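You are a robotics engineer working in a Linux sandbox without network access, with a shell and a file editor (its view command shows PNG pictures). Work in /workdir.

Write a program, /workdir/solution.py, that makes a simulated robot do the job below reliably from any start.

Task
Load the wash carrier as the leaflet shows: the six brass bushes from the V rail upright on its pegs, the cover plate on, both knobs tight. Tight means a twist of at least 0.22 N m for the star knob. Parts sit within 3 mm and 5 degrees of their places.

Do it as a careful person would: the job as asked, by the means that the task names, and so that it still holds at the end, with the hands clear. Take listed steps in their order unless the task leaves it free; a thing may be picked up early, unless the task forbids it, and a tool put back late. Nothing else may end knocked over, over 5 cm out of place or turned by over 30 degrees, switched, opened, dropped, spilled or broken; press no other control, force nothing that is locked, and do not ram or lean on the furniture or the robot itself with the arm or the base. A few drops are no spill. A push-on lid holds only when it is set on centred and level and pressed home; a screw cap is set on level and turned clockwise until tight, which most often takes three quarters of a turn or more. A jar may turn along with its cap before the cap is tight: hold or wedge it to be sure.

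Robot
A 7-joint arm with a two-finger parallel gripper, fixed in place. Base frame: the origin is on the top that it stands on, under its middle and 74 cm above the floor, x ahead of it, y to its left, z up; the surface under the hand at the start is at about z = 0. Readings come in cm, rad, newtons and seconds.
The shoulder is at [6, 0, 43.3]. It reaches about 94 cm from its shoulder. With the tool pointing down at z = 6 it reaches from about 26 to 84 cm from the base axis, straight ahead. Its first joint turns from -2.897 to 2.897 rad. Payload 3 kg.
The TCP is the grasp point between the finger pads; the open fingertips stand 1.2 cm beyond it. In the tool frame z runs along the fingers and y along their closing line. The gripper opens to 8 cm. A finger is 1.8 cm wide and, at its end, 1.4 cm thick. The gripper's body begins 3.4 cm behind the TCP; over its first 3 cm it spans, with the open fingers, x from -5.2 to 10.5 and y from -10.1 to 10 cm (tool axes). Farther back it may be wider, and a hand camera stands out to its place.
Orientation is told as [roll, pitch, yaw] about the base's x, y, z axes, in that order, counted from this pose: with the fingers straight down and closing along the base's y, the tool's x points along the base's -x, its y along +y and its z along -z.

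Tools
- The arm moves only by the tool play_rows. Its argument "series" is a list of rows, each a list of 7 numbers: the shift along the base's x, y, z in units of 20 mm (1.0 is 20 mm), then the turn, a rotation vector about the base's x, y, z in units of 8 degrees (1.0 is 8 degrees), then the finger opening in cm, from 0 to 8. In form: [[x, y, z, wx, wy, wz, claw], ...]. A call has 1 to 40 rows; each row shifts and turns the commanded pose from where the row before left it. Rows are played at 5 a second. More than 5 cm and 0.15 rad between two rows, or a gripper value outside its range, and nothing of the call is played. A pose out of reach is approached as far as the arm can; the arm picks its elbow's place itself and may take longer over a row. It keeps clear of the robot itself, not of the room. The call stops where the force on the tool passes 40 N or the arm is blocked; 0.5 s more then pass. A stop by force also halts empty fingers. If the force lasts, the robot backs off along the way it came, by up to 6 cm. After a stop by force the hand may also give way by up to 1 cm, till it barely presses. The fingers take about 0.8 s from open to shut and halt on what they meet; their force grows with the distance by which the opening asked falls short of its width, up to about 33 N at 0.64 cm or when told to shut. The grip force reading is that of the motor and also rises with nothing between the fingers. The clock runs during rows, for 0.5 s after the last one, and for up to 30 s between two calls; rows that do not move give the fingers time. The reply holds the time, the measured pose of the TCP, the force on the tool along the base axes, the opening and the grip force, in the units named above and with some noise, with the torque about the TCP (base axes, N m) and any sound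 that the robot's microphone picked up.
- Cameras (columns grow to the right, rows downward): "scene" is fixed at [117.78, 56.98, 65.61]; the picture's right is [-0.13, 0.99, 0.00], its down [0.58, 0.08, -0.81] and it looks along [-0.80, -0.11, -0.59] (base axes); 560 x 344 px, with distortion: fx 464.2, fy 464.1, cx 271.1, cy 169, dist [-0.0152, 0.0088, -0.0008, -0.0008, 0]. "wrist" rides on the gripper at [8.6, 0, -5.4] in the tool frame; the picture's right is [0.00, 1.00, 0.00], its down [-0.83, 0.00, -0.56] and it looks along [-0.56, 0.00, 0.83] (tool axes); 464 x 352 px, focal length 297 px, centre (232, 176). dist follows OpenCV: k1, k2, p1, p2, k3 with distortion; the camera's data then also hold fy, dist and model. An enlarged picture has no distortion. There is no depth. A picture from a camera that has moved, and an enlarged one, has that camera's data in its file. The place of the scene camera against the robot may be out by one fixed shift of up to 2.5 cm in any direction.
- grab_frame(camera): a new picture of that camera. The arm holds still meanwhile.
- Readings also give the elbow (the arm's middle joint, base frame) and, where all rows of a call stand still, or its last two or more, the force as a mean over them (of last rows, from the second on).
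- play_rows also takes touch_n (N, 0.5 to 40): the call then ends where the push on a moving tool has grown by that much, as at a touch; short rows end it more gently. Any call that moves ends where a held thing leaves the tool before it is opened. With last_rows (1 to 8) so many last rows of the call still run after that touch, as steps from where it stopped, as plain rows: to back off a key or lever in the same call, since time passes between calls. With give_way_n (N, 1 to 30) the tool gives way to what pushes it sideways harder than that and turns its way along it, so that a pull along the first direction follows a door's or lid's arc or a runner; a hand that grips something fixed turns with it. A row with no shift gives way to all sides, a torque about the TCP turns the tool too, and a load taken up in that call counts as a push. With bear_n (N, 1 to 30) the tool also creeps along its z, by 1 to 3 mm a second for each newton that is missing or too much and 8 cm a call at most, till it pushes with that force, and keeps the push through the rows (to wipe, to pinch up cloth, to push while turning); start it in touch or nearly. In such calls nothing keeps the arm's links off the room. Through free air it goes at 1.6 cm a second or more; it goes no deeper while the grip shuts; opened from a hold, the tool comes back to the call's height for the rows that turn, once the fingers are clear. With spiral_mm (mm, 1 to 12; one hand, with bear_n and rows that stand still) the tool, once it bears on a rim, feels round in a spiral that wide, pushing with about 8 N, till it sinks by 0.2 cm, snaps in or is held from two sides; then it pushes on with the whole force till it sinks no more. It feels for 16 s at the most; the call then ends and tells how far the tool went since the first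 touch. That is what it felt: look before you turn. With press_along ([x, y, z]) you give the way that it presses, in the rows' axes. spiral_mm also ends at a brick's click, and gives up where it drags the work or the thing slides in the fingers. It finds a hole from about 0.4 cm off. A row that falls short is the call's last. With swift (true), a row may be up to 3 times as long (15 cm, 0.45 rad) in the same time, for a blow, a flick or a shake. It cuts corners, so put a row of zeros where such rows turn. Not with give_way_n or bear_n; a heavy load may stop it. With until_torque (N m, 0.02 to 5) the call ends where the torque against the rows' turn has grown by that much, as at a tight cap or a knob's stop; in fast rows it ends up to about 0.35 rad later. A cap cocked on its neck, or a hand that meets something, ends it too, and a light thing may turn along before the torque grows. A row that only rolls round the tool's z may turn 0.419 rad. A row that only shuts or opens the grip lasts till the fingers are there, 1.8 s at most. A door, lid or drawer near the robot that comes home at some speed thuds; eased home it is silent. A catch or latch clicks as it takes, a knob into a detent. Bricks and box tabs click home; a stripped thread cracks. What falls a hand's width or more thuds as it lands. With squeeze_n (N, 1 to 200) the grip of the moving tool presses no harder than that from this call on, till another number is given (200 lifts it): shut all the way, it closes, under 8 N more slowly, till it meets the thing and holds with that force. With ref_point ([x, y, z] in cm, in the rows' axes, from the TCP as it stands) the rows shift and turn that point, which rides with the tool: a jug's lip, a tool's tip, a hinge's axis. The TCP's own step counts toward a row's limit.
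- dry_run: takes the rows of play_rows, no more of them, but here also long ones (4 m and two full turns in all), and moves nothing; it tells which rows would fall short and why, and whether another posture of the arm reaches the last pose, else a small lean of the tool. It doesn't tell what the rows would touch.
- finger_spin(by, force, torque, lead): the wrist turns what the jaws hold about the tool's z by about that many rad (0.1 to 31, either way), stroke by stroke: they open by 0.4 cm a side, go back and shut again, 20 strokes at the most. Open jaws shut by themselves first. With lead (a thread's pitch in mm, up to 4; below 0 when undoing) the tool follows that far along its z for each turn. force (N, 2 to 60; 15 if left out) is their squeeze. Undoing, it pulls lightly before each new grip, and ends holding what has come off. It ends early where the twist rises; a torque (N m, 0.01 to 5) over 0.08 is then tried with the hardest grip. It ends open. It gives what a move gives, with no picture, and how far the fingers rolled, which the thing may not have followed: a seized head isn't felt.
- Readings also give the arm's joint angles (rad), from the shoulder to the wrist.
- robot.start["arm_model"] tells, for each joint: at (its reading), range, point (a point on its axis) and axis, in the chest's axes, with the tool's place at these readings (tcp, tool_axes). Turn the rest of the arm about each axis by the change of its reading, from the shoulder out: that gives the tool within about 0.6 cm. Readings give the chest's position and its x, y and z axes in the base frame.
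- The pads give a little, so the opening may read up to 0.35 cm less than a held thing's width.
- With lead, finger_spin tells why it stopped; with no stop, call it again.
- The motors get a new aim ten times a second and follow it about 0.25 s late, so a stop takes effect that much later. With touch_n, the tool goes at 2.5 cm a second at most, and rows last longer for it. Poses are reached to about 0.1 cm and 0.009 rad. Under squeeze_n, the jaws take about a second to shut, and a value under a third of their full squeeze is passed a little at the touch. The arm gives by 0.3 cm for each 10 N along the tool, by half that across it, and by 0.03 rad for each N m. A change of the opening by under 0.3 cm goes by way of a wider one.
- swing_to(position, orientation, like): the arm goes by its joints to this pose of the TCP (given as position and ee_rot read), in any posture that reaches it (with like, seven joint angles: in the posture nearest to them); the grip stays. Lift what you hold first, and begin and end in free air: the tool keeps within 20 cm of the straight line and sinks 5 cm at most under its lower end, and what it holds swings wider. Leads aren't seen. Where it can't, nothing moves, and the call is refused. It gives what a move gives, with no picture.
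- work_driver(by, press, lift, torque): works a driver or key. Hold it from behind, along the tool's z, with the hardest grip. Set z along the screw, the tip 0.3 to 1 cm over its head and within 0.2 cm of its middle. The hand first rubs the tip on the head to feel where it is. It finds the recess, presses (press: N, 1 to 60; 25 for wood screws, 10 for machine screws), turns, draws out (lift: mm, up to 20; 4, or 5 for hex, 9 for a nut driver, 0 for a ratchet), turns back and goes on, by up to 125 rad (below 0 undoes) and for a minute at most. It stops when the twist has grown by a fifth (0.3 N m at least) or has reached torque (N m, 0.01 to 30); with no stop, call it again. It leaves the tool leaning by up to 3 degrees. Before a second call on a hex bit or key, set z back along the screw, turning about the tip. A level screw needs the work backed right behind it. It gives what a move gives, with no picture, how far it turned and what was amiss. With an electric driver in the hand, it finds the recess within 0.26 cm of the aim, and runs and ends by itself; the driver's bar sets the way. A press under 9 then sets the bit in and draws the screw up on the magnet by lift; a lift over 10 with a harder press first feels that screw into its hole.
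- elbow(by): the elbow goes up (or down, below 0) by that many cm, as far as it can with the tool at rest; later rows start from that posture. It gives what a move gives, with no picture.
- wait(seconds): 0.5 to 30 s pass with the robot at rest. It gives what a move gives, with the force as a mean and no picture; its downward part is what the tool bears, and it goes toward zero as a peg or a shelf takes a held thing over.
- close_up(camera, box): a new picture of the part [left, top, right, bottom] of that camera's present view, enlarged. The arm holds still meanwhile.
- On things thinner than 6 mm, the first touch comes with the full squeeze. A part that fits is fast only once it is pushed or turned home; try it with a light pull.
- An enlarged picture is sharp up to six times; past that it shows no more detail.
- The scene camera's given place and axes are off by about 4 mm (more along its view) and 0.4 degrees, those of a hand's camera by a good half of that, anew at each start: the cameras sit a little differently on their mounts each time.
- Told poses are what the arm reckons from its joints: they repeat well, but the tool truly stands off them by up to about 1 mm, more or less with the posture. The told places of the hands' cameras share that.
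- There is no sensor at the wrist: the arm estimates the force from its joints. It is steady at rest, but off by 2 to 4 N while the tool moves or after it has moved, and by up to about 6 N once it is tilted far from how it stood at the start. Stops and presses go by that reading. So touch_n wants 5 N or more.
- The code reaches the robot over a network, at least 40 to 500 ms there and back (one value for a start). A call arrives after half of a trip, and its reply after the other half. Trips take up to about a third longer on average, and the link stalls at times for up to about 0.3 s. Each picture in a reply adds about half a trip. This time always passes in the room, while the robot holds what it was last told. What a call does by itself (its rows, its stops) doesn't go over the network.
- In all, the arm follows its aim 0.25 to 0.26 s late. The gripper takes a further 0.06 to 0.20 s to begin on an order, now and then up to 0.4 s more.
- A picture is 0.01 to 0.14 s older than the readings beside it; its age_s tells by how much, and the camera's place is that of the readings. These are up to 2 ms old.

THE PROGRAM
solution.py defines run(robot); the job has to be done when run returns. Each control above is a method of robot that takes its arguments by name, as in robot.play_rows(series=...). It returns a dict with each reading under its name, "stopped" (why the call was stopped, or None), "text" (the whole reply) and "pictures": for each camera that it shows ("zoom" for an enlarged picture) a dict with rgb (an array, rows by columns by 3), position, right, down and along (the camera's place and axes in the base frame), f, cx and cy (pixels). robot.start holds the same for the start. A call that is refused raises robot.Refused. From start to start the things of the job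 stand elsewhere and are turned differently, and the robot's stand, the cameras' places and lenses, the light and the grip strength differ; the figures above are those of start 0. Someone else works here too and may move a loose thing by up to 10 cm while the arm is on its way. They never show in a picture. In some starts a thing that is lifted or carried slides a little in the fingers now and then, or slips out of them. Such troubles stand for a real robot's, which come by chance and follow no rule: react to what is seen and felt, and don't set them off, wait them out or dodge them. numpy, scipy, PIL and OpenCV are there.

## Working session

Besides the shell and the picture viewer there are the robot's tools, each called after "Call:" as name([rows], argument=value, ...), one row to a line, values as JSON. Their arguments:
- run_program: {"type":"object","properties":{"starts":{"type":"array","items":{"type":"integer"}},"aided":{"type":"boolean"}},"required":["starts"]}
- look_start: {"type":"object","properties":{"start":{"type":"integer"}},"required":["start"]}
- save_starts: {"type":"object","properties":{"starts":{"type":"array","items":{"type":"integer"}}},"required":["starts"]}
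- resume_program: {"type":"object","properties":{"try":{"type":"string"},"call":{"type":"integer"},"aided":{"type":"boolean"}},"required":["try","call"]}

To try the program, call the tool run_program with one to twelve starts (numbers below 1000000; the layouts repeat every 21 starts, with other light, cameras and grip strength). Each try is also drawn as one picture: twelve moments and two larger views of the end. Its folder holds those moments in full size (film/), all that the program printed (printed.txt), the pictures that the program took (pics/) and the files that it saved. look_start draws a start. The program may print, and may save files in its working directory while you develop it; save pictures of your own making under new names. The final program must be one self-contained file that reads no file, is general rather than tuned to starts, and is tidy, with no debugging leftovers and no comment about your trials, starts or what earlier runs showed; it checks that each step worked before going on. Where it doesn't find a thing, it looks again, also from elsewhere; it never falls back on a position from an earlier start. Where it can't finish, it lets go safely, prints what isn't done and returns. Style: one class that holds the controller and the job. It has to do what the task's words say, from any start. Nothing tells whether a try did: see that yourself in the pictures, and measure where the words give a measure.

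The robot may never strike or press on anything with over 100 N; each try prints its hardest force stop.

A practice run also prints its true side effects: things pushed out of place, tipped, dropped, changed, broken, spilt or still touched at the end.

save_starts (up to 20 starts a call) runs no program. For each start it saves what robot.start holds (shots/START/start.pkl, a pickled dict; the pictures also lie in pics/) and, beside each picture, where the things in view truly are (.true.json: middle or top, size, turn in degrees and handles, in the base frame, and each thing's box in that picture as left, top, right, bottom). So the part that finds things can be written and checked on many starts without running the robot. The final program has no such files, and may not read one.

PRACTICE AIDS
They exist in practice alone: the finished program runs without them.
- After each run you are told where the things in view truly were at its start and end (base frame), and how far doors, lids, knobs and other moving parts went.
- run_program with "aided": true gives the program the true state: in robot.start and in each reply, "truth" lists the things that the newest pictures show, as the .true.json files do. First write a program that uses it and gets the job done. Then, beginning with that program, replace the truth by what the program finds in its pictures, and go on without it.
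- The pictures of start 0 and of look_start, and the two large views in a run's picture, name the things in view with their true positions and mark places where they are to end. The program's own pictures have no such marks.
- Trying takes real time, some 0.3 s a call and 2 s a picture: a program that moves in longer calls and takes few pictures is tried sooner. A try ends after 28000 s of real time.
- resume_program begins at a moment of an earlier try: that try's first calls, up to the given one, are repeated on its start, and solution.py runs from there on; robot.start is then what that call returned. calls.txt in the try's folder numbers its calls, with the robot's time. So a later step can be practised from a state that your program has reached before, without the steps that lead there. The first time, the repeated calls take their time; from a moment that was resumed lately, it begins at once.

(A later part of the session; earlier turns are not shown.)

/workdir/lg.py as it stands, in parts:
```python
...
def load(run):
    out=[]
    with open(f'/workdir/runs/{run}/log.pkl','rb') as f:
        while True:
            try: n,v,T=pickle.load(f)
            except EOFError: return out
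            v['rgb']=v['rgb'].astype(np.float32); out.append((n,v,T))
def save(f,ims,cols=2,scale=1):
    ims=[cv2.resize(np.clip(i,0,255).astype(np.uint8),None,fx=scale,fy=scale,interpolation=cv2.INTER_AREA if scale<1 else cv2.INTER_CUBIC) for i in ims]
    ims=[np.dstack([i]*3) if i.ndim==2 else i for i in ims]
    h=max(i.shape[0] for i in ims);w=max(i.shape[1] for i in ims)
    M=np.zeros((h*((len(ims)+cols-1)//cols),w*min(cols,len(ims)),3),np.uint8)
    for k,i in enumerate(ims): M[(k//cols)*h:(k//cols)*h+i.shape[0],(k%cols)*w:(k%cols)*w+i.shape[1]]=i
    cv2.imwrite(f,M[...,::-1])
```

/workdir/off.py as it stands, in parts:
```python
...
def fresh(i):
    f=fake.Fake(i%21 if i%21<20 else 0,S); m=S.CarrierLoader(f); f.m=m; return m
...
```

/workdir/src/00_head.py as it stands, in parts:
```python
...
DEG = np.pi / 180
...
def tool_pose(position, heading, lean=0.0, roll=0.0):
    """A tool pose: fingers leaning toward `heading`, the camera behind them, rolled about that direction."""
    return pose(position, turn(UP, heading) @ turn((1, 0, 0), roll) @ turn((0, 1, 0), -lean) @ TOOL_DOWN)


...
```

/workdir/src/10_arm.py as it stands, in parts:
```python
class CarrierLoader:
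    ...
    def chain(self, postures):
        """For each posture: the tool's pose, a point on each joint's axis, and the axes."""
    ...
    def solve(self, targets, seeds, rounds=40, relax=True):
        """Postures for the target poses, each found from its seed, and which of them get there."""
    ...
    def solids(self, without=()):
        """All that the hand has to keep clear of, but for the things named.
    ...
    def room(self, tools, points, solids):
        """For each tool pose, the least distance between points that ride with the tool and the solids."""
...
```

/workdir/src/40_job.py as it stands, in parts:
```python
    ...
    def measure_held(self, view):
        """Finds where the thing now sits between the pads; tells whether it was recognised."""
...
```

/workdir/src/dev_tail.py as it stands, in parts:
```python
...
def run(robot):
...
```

Call:
run_program(starts=[0,1,7,14,15,19], aided=true)

```text
start 0: the program ran to its end; ended at 157 s after 80 calls; force stops 0; side effects: wc bush3 is still touched; picture: runs/012_start0/film.png
truly, at the start (base frame, cm): wash carrier middle [42.3, 37.1, 5.2], turned 31.0 degrees; brass bush middle [9.9, 31.1, 5.9], turned 135.0 degrees; brass bush middle [15.3, 36.5, 5.9], turned 135.0 degrees; brass bush middle [20.6, 41.9, 5.9], turned 135.0 degrees; brass bush middle [26.0, 47.2, 5.9], turned 135.0 degrees; brass bush middle [31.4, 52.6, 5.9], turned 135.0 degrees; brass bush middle [36.8, 58.0, 5.9], turned 135.0 degrees; blue cover plate middle [55.2, 67.1, 2.2], turned 129.0 degrees; star knob middle [27.8, 18.0, 1.1], turned 103.0 degrees; star knob middle [21.0, 23.1, 1.1], turned 85.0 degrees; leaflet middle [6.6, 54.9, 13.3], turned 45.0 degrees
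truly, at the end (base frame, cm): wash carrier middle [42.3, 37.1, 5.2], turned 31.0 degrees; brass bush middle [15.3, 36.5, 5.9], turned 135.0 degrees; brass bush middle [20.6, 41.9, 5.9], turned 135.0 degrees; brass bush middle [43.2, 21.2, 12.2], turned -135.0 degrees; brass bush middle [40.1, 40.7, 4.8], turned -105.0 degrees; brass bush middle [32.8, 36.2, 4.8], turned -149.0 degrees; blue cover plate middle [55.2, 67.1, 2.2], turned 129.0 degrees; star knob middle [27.8, 18.0, 1.1], turned 103.0 degrees; star knob middle [21.0, 23.1, 1.1], turned 85.0 degrees
rail [23.3 44.5] 45.02729303277866 n 6 2
Traceback (most recent call last):
  File "solution.py", line 1197, in stand
    self.need(plan, f'there is no place to stand the {name}')
    ~~~~~~~~~^^^^^^^^^^^^^^^^^^^^^^^^^^^^^^^^^^^^^^^^^^^^^^^^
  File "solution.py", line 1387, in need
    CarrierLoader.need(condition, setback)
    ~~~~~~~~~~~~~~~~~~^^^^^^^^^^^^^^^^^^^^
  File "solution.py", line 584, in need
    raise RuntimeError(setback)
RuntimeError: there is no place to stand the bush

start 1: the program ran to its end; ended at 355 s after 184 calls; force stops 0; side effects: none; picture: runs/012_start1/film.png
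truly, at the start (base frame, cm): wash carrier middle [23.4, -43.7, 5.2], turned -48.0 degrees; brass bush middle [24.0, -17.0, 5.9], turned 45.0 degrees; brass bush middle [29.4, -22.3, 5.9], turned 45.0 degrees; brass bush middle [34.8, -27.7, 5.9], turned 45.0 degrees; brass bush middle [40.2, -33.1, 5.9], turned 45.0 degrees; brass bush middle [45.5, -38.5, 5.9], turned 45.0 degrees; brass bush middle [50.9, -43.8, 5.9], turned 45.0 degrees; blue cover plate middle [49.0, -66.7, 2.2], turned -53.0 degrees; star knob middle [27.2, -11.6, 1.1], turned 55.0 degrees; star knob middle [9.6, -21.7, 1.1], turned -121.0 degrees
truly, at the end (base frame, cm): wash carrier middle [23.4, -43.7, 5.2], turned -48.0 degrees; brass bush middle [26.0, -53.0, 4.8], turned -2.0 degrees; brass bush middle [20.3, -46.6, 4.8], turned -2.0 degrees; brass bush middle [14.5, -40.3, 4.8], turned 43.0 degrees; brass bush middle [32.3, -47.1, 4.8], turned 88.0 degrees; brass bush middle [26.6, -40.9, 4.8], turned -3.0 degrees; brass bush middle [20.9, -34.5, 4.8], turned -2.0 degrees; blue cover plate middle [49.0, -66.7, 2.2], turned -53.0 degrees; star knob middle [27.2, -11.6, 1.1], turned 55.0 degrees
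rail [ 37.41 -30.32] -44.83524908148298 n 6 2

start 7: the program ran to its end; ended at 298 s after 169 calls; force stops 0; side effects: wc bush0 is still touched; picture: runs/012_start7/film.png
truly, at the start (base frame, cm): wash carrier middle [48.1, -3.4, 5.2], turned 1.0 degrees; brass bush middle [29.0, 15.0, 5.9], turned 90.0 degrees; brass bush middle [36.6, 15.0, 5.9], turned 90.0 degrees; brass bush middle [44.2, 15.0, 5.9], turned 90.0 degrees; brass bush middle [51.8, 15.0, 5.9], turned 90.0 degrees; brass bush middle [59.4, 15.0, 5.9], turned 90.0 degrees; brass bush middle [67.0, 15.0, 5.9], turned 90.0 degrees; blue cover plate middle [91.2, 5.4, 2.2], turned -128.0 degrees; star knob middle [25.8, 5.1, 1.1], turned 165.0 degrees; star knob middle [27.5, -6.4, 1.1], turned 154.0 degrees; leaflet middle [49.7, 35.7, 13.3], turned -11.0 degrees
truly, at the end (base frame, cm): wash carrier middle [48.1, -3.4, 5.2], turned 1.0 degrees; brass bush middle [71.5, -9.0, 3.4], turned 90.0 degrees; brass bush middle [48.2, -7.7, 4.8], turned 45.0 degrees; brass bush middle [39.6, -7.9, 4.8], turned 90.0 degrees; brass bush middle [56.6, 1.1, 4.8], turned 134.0 degrees; brass bush middle [48.0, 1.0, 4.8], turned 134.0 degrees; brass bush middle [39.5, 0.7, 4.8], turned 90.0 degrees; blue cover plate middle [91.2, 5.4, 2.2], turned -128.0 degrees
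rail [48.07 14.77] -1.118761436494715 n 6 2
Traceback (most recent call last):
  File "solution.py", line 1206, in stand
    self.need(self.lower(down, 1.5, 0.25) < 0.7, f'something is in the way of standing the {name}')
    ~~~~~~~~~^^^^^^^^^^^^^^^^^^^^^^^^^^^^^^^^^^^^^^^^^^^^^^^^^^^^^^^^^^^^^^^^^^^^^^^^^^^^^^^^^^^^^^
  File "solution.py", line 1387, in need
    CarrierLoader.need(condition, setback)
    ~~~~~~~~~~~~~~~~~~^^^^^^^^^^^^^^^^^^^^
  File "solution.py", line 584, in need
    raise RuntimeError(setback)
RuntimeError: something is in the way of standing the bush

start 14: the program ran to its end; ended at 331 s after 188 calls; force stops 0; side effects: none; picture: runs/012_start14/film.png
truly, at the start (base frame, cm): wash carrier middle [52.7, -3.0, 5.2], turned 3.0 degrees; brass bush middle [29.0, 15.0, 5.9], turned 90.0 degrees; brass bush middle [36.6, 15.0, 5.9], turned 90.0 degrees; brass bush middle [44.2, 15.0, 5.9], turned 90.0 degrees; brass bush middle [51.8, 15.0, 5.9], turned 90.0 degrees; brass bush middle [59.4, 15.0, 5.9], turned 90.0 degrees; brass bush middle [67.0, 15.0, 5.9], turned 90.0 degrees; blue cover plate middle [90.3, 7.2, 2.2], turned 126.0 degrees; star knob middle [27.4, 3.5, 1.1], turned -2.0 degrees; star knob middle [22.2, -6.5, 1.1], turned -39.0 degrees; leaflet middle [49.4, 35.2, 13.3], turned 3.0 degrees
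truly, at the end (base frame, cm): wash carrier middle [52.7, -3.0, 5.2], turned 3.0 degrees; brass bush middle [61.5, -6.9, 4.8], turned -132.0 degrees; brass bush middle [52.9, -7.3, 4.8], turned -132.0 degrees; brass bush middle [44.4, -7.9, 4.8], turned -87.0 degrees; brass bush middle [61.1, 1.8, 4.8], turned -42.0 degrees; brass bush middle [52.4, 1.2, 4.8], turned -42.0 degrees; brass bush middle [44.0, 0.8, 4.8], turned -87.0 degrees; blue cover plate middle [90.3, 7.2, 2.2], turned 126.0 degrees; star knob middle [27.4, 3.5, 1.1], turned -2.0 degrees; star knob middle [22.2, -6.5, 1.1], turned -39.0 degrees; leaflet middle [49.4, 35.2, 13.3], turned 3.0 degrees
rail [47.92 15.29] -0.7310921537189914 n 6 2

start 15: the program ran to its end; ended at 367 s after 197 calls; force stops 0; side effects: none; picture: runs/012_start15/film.png
truly, at the start (base frame, cm): wash carrier middle [55.0, -1.1, 5.2], turned 171.0 degrees; brass bush middle [29.0, 15.0, 5.9], turned 90.0 degrees; brass bush middle [36.6, 15.0, 5.9], turned 90.0 degrees; brass bush middle [44.2, 15.0, 5.9], turned 90.0 degrees; brass bush middle [51.8, 15.0, 5.9], turned 90.0 degrees; brass bush middle [59.4, 15.0, 5.9], turned 90.0 degrees; brass bush middle [67.0, 15.0, 5.9], turned 90.0 degrees; blue cover plate middle [90.8, 8.7, 2.2], turned -151.0 degrees; star knob middle [29.9, -4.4, 1.1], turned -76.0 degrees; star knob middle [19.1, -0.8, 1.1], turned -96.0 degrees; leaflet middle [46.3, 31.8, 13.3], turned 5.0 degrees
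truly, at the end (base frame, cm): wash carrier middle [55.0, -1.1, 5.2], turned 171.0 degrees; brass bush middle [62.8, -6.8, 4.8], turned -144.0 degrees; brass bush middle [54.3, -5.3, 4.8], turned 126.0 degrees; brass bush middle [64.1, 1.6, 4.8], turned 126.0 degrees; brass bush middle [55.6, 3.2, 4.8], turned 126.0 degrees; brass bush middle [47.2, 4.5, 4.8], turned 171.0 degrees; blue cover plate middle [90.8, 8.7, 2.2], turned -151.0 degrees; star knob middle [19.1, -0.8, 1.1], turned -96.0 degrees; leaflet middle [46.3, 31.8, 13.3], turned 5.0 degrees
rail [47.94 15.08] 0.6034123518320187 n 6 2

start 19: the program ran to its end; ended at 267 s after 140 calls; force stops 1, the hardest at 40 N; side effects: wc bush1 is still touched; picture: runs/012_start19/film.png
truly, at the start (base frame, cm): wash carrier middle [44.9, -1.8, 5.2], turned -163.0 degrees; brass bush middle [29.0, 15.0, 5.9], turned 90.0 degrees; brass bush middle [36.6, 15.0, 5.9], turned 90.0 degrees; brass bush middle [44.2, 15.0, 5.9], turned 90.0 degrees; brass bush middle [51.8, 15.0, 5.9], turned 90.0 degrees; brass bush middle [59.4, 15.0, 5.9], turned 90.0 degrees; brass bush middle [67.0, 15.0, 5.9], turned 90.0 degrees; blue cover plate middle [89.9, 2.1, 2.2], turned 156.0 degrees; star knob middle [41.8, 21.1, 1.1], turned -162.0 degrees; star knob middle [16.4, 10.0, 1.1], turned 16.0 degrees; leaflet middle [51.4, 37.9, 13.3], turned -10.0 degrees; work gloves middle [6.2, 39.1, 1.3], turned 8.0 degrees
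truly, at the end (base frame, cm): wash carrier middle [44.9, -1.8, 5.2], turned -163.0 degrees; brass bush middle [29.0, 15.0, 5.9], turned 90.0 degrees; brass bush middle [52.4, 6.7, 10.8], turned -144.0 degrees; brass bush middle [38.0, -8.5, 4.8], turned -65.0 degrees; brass bush middle [51.9, 4.8, 4.8], turned -163.0 degrees; brass bush middle [43.7, 2.3, 4.8], turned -118.0 degrees; brass bush middle [35.5, -0.3, 4.8], turned -72.0 degrees; blue cover plate middle [89.9, 2.1, 2.2], turned 156.0 degrees; star knob middle [16.4, 10.0, 1.1], turned 16.0 degrees; leaflet middle [51.4, 37.9, 13.3], turned -10.0 degrees
rail [48.12 14.93] 0.3278652289944332 n 6 2
Traceback (most recent call last):
  File "solution.py", line 533, in swing
    self.need(not self.stopped, f'a swing was stopped ({self.stopped})')
    ~~~~~~~~~^^^^^^^^^^^^^^^^^^^^^^^^^^^^^^^^^^^^^^^^^^^^^^^^^^^^^^^^^^^
  File "solution.py", line 1387, in need
    CarrierLoader.need(condition, setback)
    ~~~~~~~~~~~~~~~~~~^^^^^^^^^^^^^^^^^^^^
  File "solution.py", line 584, in need
    raise RuntimeError(setback)
RuntimeError: a swing was stopped (the force on the tool passed its limit at 40 N (the readings are from after the stop); the commanded pose is now the measured one)
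```

```bash
cd /workdir && sed -n 1,200p runs/012_start1/log.txt | awk '/== .* load_bush \(1/{exit} {print}' | cut -c1-190 | tail -n 34; for s in 0 7 19; do echo ---- $s; tail -n 16 runs/012_start$s/log.txt | cut -c1-210; done
```

```text
    plans pick_lying_bush 40 20 0.2s cost 0.5 room 1.8 [-0.84  0.97  0.09  1.26 -0.07  1.44 -3.1 ]
16 37s swing pick_lying_bush<load_bush  p [51.48, -44.32, 15.32] r [ -0.11 -30.08 134.99] f [0.3, -2.6, -0.4] gap 7.99 0.0 
    best pick_lying_bush 0.81
    fit pick_lying_bush 0.74 [ 50.99 -43.84   6.  ] 45.16 by [-0.03 -0.12  0.05]
19 39s play_ lower<pick_lying_bush  p [51.81, -44.68, 9.91] r [ -0.23 -29.97 135.5 ] f [1.8, -1.2, 0.5] gap 7.99 0.0 
20 42s play_ lower<pick_lying_bush {'touch_n': 13.0} p [51.81, -44.66, 6.34] r [  0.4  -30.08 135.22] f [0.7, -1.4, -0.3] gap 7.99 0.0 
21 44s play_ grip<take  p [51.76, -44.7, 6.32] r [  0.4  -30.08 135.1 ] f [-2.3, -3.0, 1.3] gap 5.31 22.6 
22 46s play_ pick_lying_bush<load_bush  p [51.83, -44.54, 15.37] r [ -0.17 -29.79 134.87] f [1.8, -1.8, -5.1] gap 5.29 22.4 
    plans stand 0 0 0.0s
    plans stand 384 28 8.4s cost 3.1 room 1.7 [-1.74  1.15  0.46  1.31  0.62  1.18  0.91]
23 62s swing stand<load_bush  p [31.18, -64.12, 13.47] r [  -0.11   59.87 -157.51] f [1.3, 1.7, -4.3] gap 5.29 23.1 
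    fit measure_held 0.74 [ 31.72 -63.9   12.19] -157.41 by [-0.05 -0.03  0.3 ]
    held bush True moved [-0.    0.    0.25] 3.3 at [ 31.72 -63.9   12.19] -157.4 tilt 3.2 true [31.7, -63.9, 12.1] 23.0 3
26 65s play_ lower<stand  p [30.98, -64.16, 6.11] r [   0.     57.01 -157.51] f [0.8, 2.2, -5.1] gap 5.29 23.1 
27 66s play_ lower<stand {'touch_n': 13.0} p [30.98, -64.33, 4.78] r [  -0.29   56.61 -157.68] f [-0.7, 3.0, 4.5] gap 5.29 23.4 
28 68s play_ grip<release  p [30.98, -64.32, 4.78] r [  -0.23   56.61 -157.62] f [0.4, 2.6, 1.1] gap 7.49 0.0 
29 71s play_ stand<load_bush  p [31.53, -63.91, 5.06] r [  -0.23   -0.11 -157.91] f [1.8, -0.8, -0.5] gap 7.49 0.0 
    best find_rim 0.98
    fit find_rim 0.72 [ 31.26 -64.2    3.35] -157.50 by [-0.06 -0.12  0.  ]
31 73s play_ load_bush<method {'touch_n': 13.0} p [31.3, -64.22, 5.47] r [   0.29    0.11 -157.91] f [2.4, 0.0, -0.4] gap 7.49 0.0 
32 75s play_ grip<take  p [31.31, -64.21, 5.47] r [   0.11    0.11 -157.91] f [2.8, -0.4, 0.2] gap 5.31 23.0 
33 77s play_ load_bush<method  p [31.22, -64.19, 14.42] r [   0.11    0.11 -157.91] f [1.8, -0.8, -7.6] gap 5.29 22.9 
    plans set_on_peg 16 12 0.2s cost 1.6 room 1.3 [-0.37  0.15 -0.71  2.78  0.39  0.27  1.74]
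34 79s swing set_on_peg<load_bush  p [29.02, -58.58, 20.37] r [   0.11    0.   -157.91] f [1.8, -0.7, -4.6] gap 5.29 23.0 
35 81s swing set_on_peg<load_bush  p [20.82, -34.56, 17.95] r [  0.06   0.23 177.39] f [0.1, -1.1, -4.4] gap 5.29 22.9 
    fit measure_held 0.83 [ 21.02 -34.57  15.92] 177.39 by [-0.06  0.   -0.11]
    held bush True moved [ 0.24  0.   -0.09] 0.5 at [ 21.02 -34.57  15.92] 177.4 tilt 0.6 true [21.0, -34.6, 15.8] -2.0 0
    fit fit_carrier 1.00 [ 23.48 -43.72   0.  ] -47.65 by [0.14 0.13 0.  ]
38 84s play_ lower<set_on_peg  p [20.66, -34.48, 10.2] r [  0.    -0.4  177.39] f [2.8, -1.4, -5.0] gap 5.29 23.1 
39 87s play_ lower<set_on_peg {'touch_n': 13.0} p [20.66, -34.52, 6.87] r [  0.    -0.23 177.5 ] f [0.1, 0.5, 1.6] gap 5.29 23.0 
40 88s play_ grip<release  p [20.67, -34.52, 6.89] r [  0.    -0.29 177.5 ] f [0.5, -0.7, 1.7] gap 6.59 0.1 
41 90s play_ set_on_peg<load_bush  p [20.65, -34.44, 14.62] r [  0.17  -0.52 177.5 ] f [0.9, 0.4, -0.8] gap 6.59 0.0 
    best find_rim 0.68
    fit find_rim 0.74 [ 20.87 -34.49   4.75] -47.65 by [-0.14 -0.02  0.  ]
---- 0
    plans pick_lying_bush 40 20 0.2s cost 0.6 room 1.6 [ 1.02  0.63  0.1   1.9   0.11  1.12 -2.89]
70 141s swing pick_lying_bush<load_bush  p [26.59, 47.84, 15.37] r [   0.17  -30.19 -134.99] f [-0.4, 0.6, 0.7] gap 7.99 0.0 
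    best pick_lying_bush 0.75
    fit pick_lying_bush 0.72 [26.1  47.26  5.96] 135.03 by [0.05 0.01 0.01]
73 143s play_ lower<pick_lying_bush  p [26.89, 48.02, 9.84] r [  -0.29  -29.91 -134.82] f [0.0, 1.4, 0.2] gap 7.99 0.0 
74 146s play_ lower<pick_lying_bush {'touch_n': 13.0} p [26.95, 48.09, 6.35] r [  -0.29  -29.91 -134.82] f [-1.1, 0.3, 0.6] gap 7.99 0.0 
75 148s play_ grip<take  p [26.92, 48.1, 6.33] r [  -0.23  -29.91 -134.87] f [-1.1, 0.0, 1.2] gap 5.29 32.8 
76 150s play_ pick_lying_bush<load_bush  p [26.88, 48.03, 15.31] r [   0.29  -29.79 -135.1 ] f [0.7, 0.5, -5.5] gap 5.29 32.5 
    plans stand 16 16 0.4s cost 3.5 room 1.2 [ 1.01  0.87 -0.45  1.78  0.11  1.6  -0.33]
77 154s swing stand<load_bush  p [36.73, 34.89, 12.24] r [ 44.58   2.23 137.22] f [0.3, 2.5, -2.0] gap 5.29 33.3 
78 156s swing stand<load_bush  p [43.24, 21.24, 13.49] r [ 0.11 60.28 45.09] f [-0.7, 0.7, -6.3] gap 5.29 33.4 
    fit measure_held 0.92 [43.25 21.3  12.33] 44.97 by [-0.    0.04  0.01]
    held bush True moved [-0.21  0.03 -0.38] 23.3 at [43.25 21.3  12.33] 45.0 tilt 23.2 true [43.2, 21.2, 12.2] -135.0 23
    plans stand 16 0 0.2s
    plans stand 384 0 6.8s
    SETBACK there is no place to stand the bush
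---- 7
    plans pick_lying_bush 40 20 0.3s cost 1.3 room 1.5 [ 0.53  0.16 -0.06  2.75  0.35  0.74 -3.  ]
157 279s swing pick_lying_bush<load_bush  p [30.04, 14.69, 15.32] r [   0.    -30.02 -179.68] f [-0.1, -1.2, 0.6] gap 7.98 0.0 
    best pick_lying_bush 0.77
    fit pick_lying_bush 0.63 [29.07 14.83  5.86] 90.36 by [-0.03 -0.04 -0.09]
160 280s play_ lower<pick_lying_bush  p [30.28, 14.95, 9.86] r [   0.    -29.97 -179.79] f [-1.6, -1.0, 1.5] gap 7.98 0.1 
161 283s play_ lower<pick_lying_bush {'touch_n': 13.0} p [30.15, 14.79, 6.39] r [   0.    -30.02 -179.28] f [-0.7, -1.6, 0.4] gap 7.98 0.2 
162 284s play_ grip<take  p [30.22, 14.99, 6.38] r [  -0.17  -29.91 -179.51] f [-1.1, 3.3, 1.4] gap 5.3 43.0 
163 287s play_ pick_lying_bush<load_bush  p [30.19, 14.65, 15.31] r [   0.11  -30.14 -179.51] f [-1.4, -1.9, -5.2] gap 5.3 42.3 
    plans stand 13 13 0.4s cost 1.7 room 2.1 [-0.66  1.11  0.4   1.33  0.6   1.29  0.84]
164 291s swing stand<load_bush  p [54.39, 12.56, 25.62] r [39.82  0.23 46.7 ] f [-1.0, -1.5, -6.1] gap 5.3 42.8 
165 294s swing stand<load_bush  p [71.5, -9.52, 13.52] r [  0.29  60.39 -89.73] f [0.9, -0.8, -5.1] gap 5.3 42.9 
    fit measure_held 0.74 [71.57 -9.11 12.43] -89.97 by [ 0.07 -0.02  0.06]
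    held bush True moved [ 0.04  0.07 -0.05] 1.0 at [71.57 -9.11 12.43] -90.0 tilt 0.8 true [71.5, -9.1, 12.3] 90.0 0
168 297s play_ lower<stand  p [71.42, -9.32, 5.96] r [  1.6   60.22 -88.69] f [0.1, -0.2, -3.7] gap 5.3 42.8 
169 298s play_ lower<stand {'touch_n': 13.0} p [71.46, -9.39, 5.17] r [  1.38  60.22 -88.81] f [0.0, -0.7, -2.7] gap 5.3 43.0 stopped in row 5: the force on the tool changed by as much as was asked; the command
    SETBACK something is in the way of standing the bush
---- 19
130 250s play_ set_on_peg<load_bush  p [37.95, -8.25, 14.81] r [  0.63  -0.69 107.77] f [0.1, -0.1, 0.8] gap 6.58 0.0 
    best find_rim 0.95
    fit find_rim 0.74 [38.06 -8.47  4.75] 17.69 by [-0.01 -0.06  0.  ]
== 131 load_bush (4,)
132 251s play_ grip<open_to  p [37.95, -8.24, 14.79] r [  0.69  -0.69 107.77] f [0.2, -0.2, 1.1] gap 7.97 0.1 
    plans pick_lying_bush 40 26 0.3s cost 1.2 room 1.5 [-0.04  0.33  0.41  2.5  -0.05  0.87 -2.68]
133 254s swing pick_lying_bush<load_bush  p [37.79, 14.95, 15.39] r [  8.08 -29.79 176.3 ] f [0.6, 0.9, 0.8] gap 7.97 0.1 
    best pick_lying_bush 0.76
    fit pick_lying_bush 0.69 [36.69 15.    5.97] 90.33 by [ 0.07 -0.06  0.02]
136 257s play_ lower<pick_lying_bush  p [37.88, 15.04, 9.88] r [  8.08 -29.79 176.13] f [1.7, 0.5, 2.0] gap 7.97 0.0 
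137 259s play_ lower<pick_lying_bush {'touch_n': 13.0} p [37.87, 14.97, 6.48] r [  8.08 -29.68 176.13] f [1.8, 1.5, 2.1] gap 7.97 0.0 
138 261s play_ grip<take  p [37.85, 15.06, 6.48] r [  8.02 -29.62 176.47] f [3.5, 3.3, 1.4] gap 5.38 43.8 
139 263s play_ pick_lying_bush<load_bush  p [37.79, 14.98, 15.43] r [  8.02 -29.51 176.53] f [2.7, 0.5, -4.9] gap 5.35 43.5 
    plans stand 16 16 0.4s cost 1.2 room 2.1 [ 0.42  1.11 -0.44  1.35 -0.5   1.35 -0.81]
140 266s swing stand<load_bush  p [53.34, 5.96, 11.25] r [ 34.61  -1.2  125.71] f [2.2, -0.3, -2.3] gap 5.3 41.1 the force on the tool passed its limit at 40 N (the readings are from after the stop); the comman
    SETBACK a swing was stopped (the force on the tool passed its limit at 40 N (the readings are from after the stop); the commanded pose is now the measured one)
```

```bash
cd /workdir && cat >> off.py <<'EOF'
def views(run):
    return lg.load(run)
def restore(run,entry):
    n,v,T=entry; m=fresh(int(run.split('start')[1])); m.__dict__.update(v['state']); m.tool=v['tool']
    v={**v,'rgb':v['rgb']*m.gain,'open':v['open'].astype(np.float32)}; m.view=v
    return m,v
EOF
python - <<'EOF'
import sys; sys.path.insert(0,'/workdir')
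from off import *
L=views('012_start0'); ims=[L[-2][1]['rgb'],L[-1][1]['rgb']]
m,v=restore('012_start0',L[-1]); b=m.held; m.measure_held(v); print(np.degrees(np.arctan2(b[0,2],-b[2,2])),np.degrees(np.arctan2(m.held[0,2],-m.held[2,2])))
ims+=[cv2.imread(f'runs/012_start{s}/film/'+sorted(__import__('os').listdir(f'runs/012_start{s}/film'))[-1])[...,::-1] for s in (7,19)]
lg.save('tmp/m.png',ims,2,1)
# path of the two swings
q0=np.array([1.02,0.63,0.1,1.9,0.11,1.12,-2.89]); q1=np.array([1.01,0.87,-0.45,1.78,0.11,1.6,-0.33])
m,v=restore('012_start0',L[-1]); q0=m.solve(tool_pose((26.88,48.03,15.31),-135*DEG,30*DEG)[None],q0[None])[0][0]
T=m.chain(np.linspace(q0,q1,21))[0]; print(np.c_[T[:,:3,3],m.room(T,m.load,m.solids())])
EOF
ls runs/012_start7/film
```

```text
60.09145987825731 83.41881396727949
[[26.88 48.03 15.31  3.76]
 [28.02 46.83 14.86  3.54]
 [29.13 45.6  14.44  3.42]
 [30.2  44.35 14.06  3.49]
 [31.25 43.07 13.72  3.9 ]
 [32.25 41.77 13.42  2.92]
 [33.23 40.45 13.15  2.23]
 [34.16 39.12 12.92  1.51]
 [35.07 37.77 12.73  0.76]
 [35.93 36.4  12.58  0.37]
 [36.77 35.03 12.47 -0.05]
 [37.56 33.65 12.39  0.06]
 [38.33 32.26 12.36  1.47]
 [39.05 30.87 12.37  2.65]
 [39.74 29.48 12.41  3.38]
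 [40.4  28.09 12.5   3.62]
 [41.02 26.7  12.62  4.43]
 [41.61 25.32 12.78  5.58]
 [42.17 23.95 12.98  5.84]
 [42.69 22.58 13.21  6.34]
 [43.18 21.23 13.49  7.39]]
00_0s.png
01_28s.png
02_58s.png
03_74s.png
04_92s.png
05_111s.png
06_127s.png
07_154s.png
08_183s.png
09_219s.png
10_259s.png
11_298s.png
```

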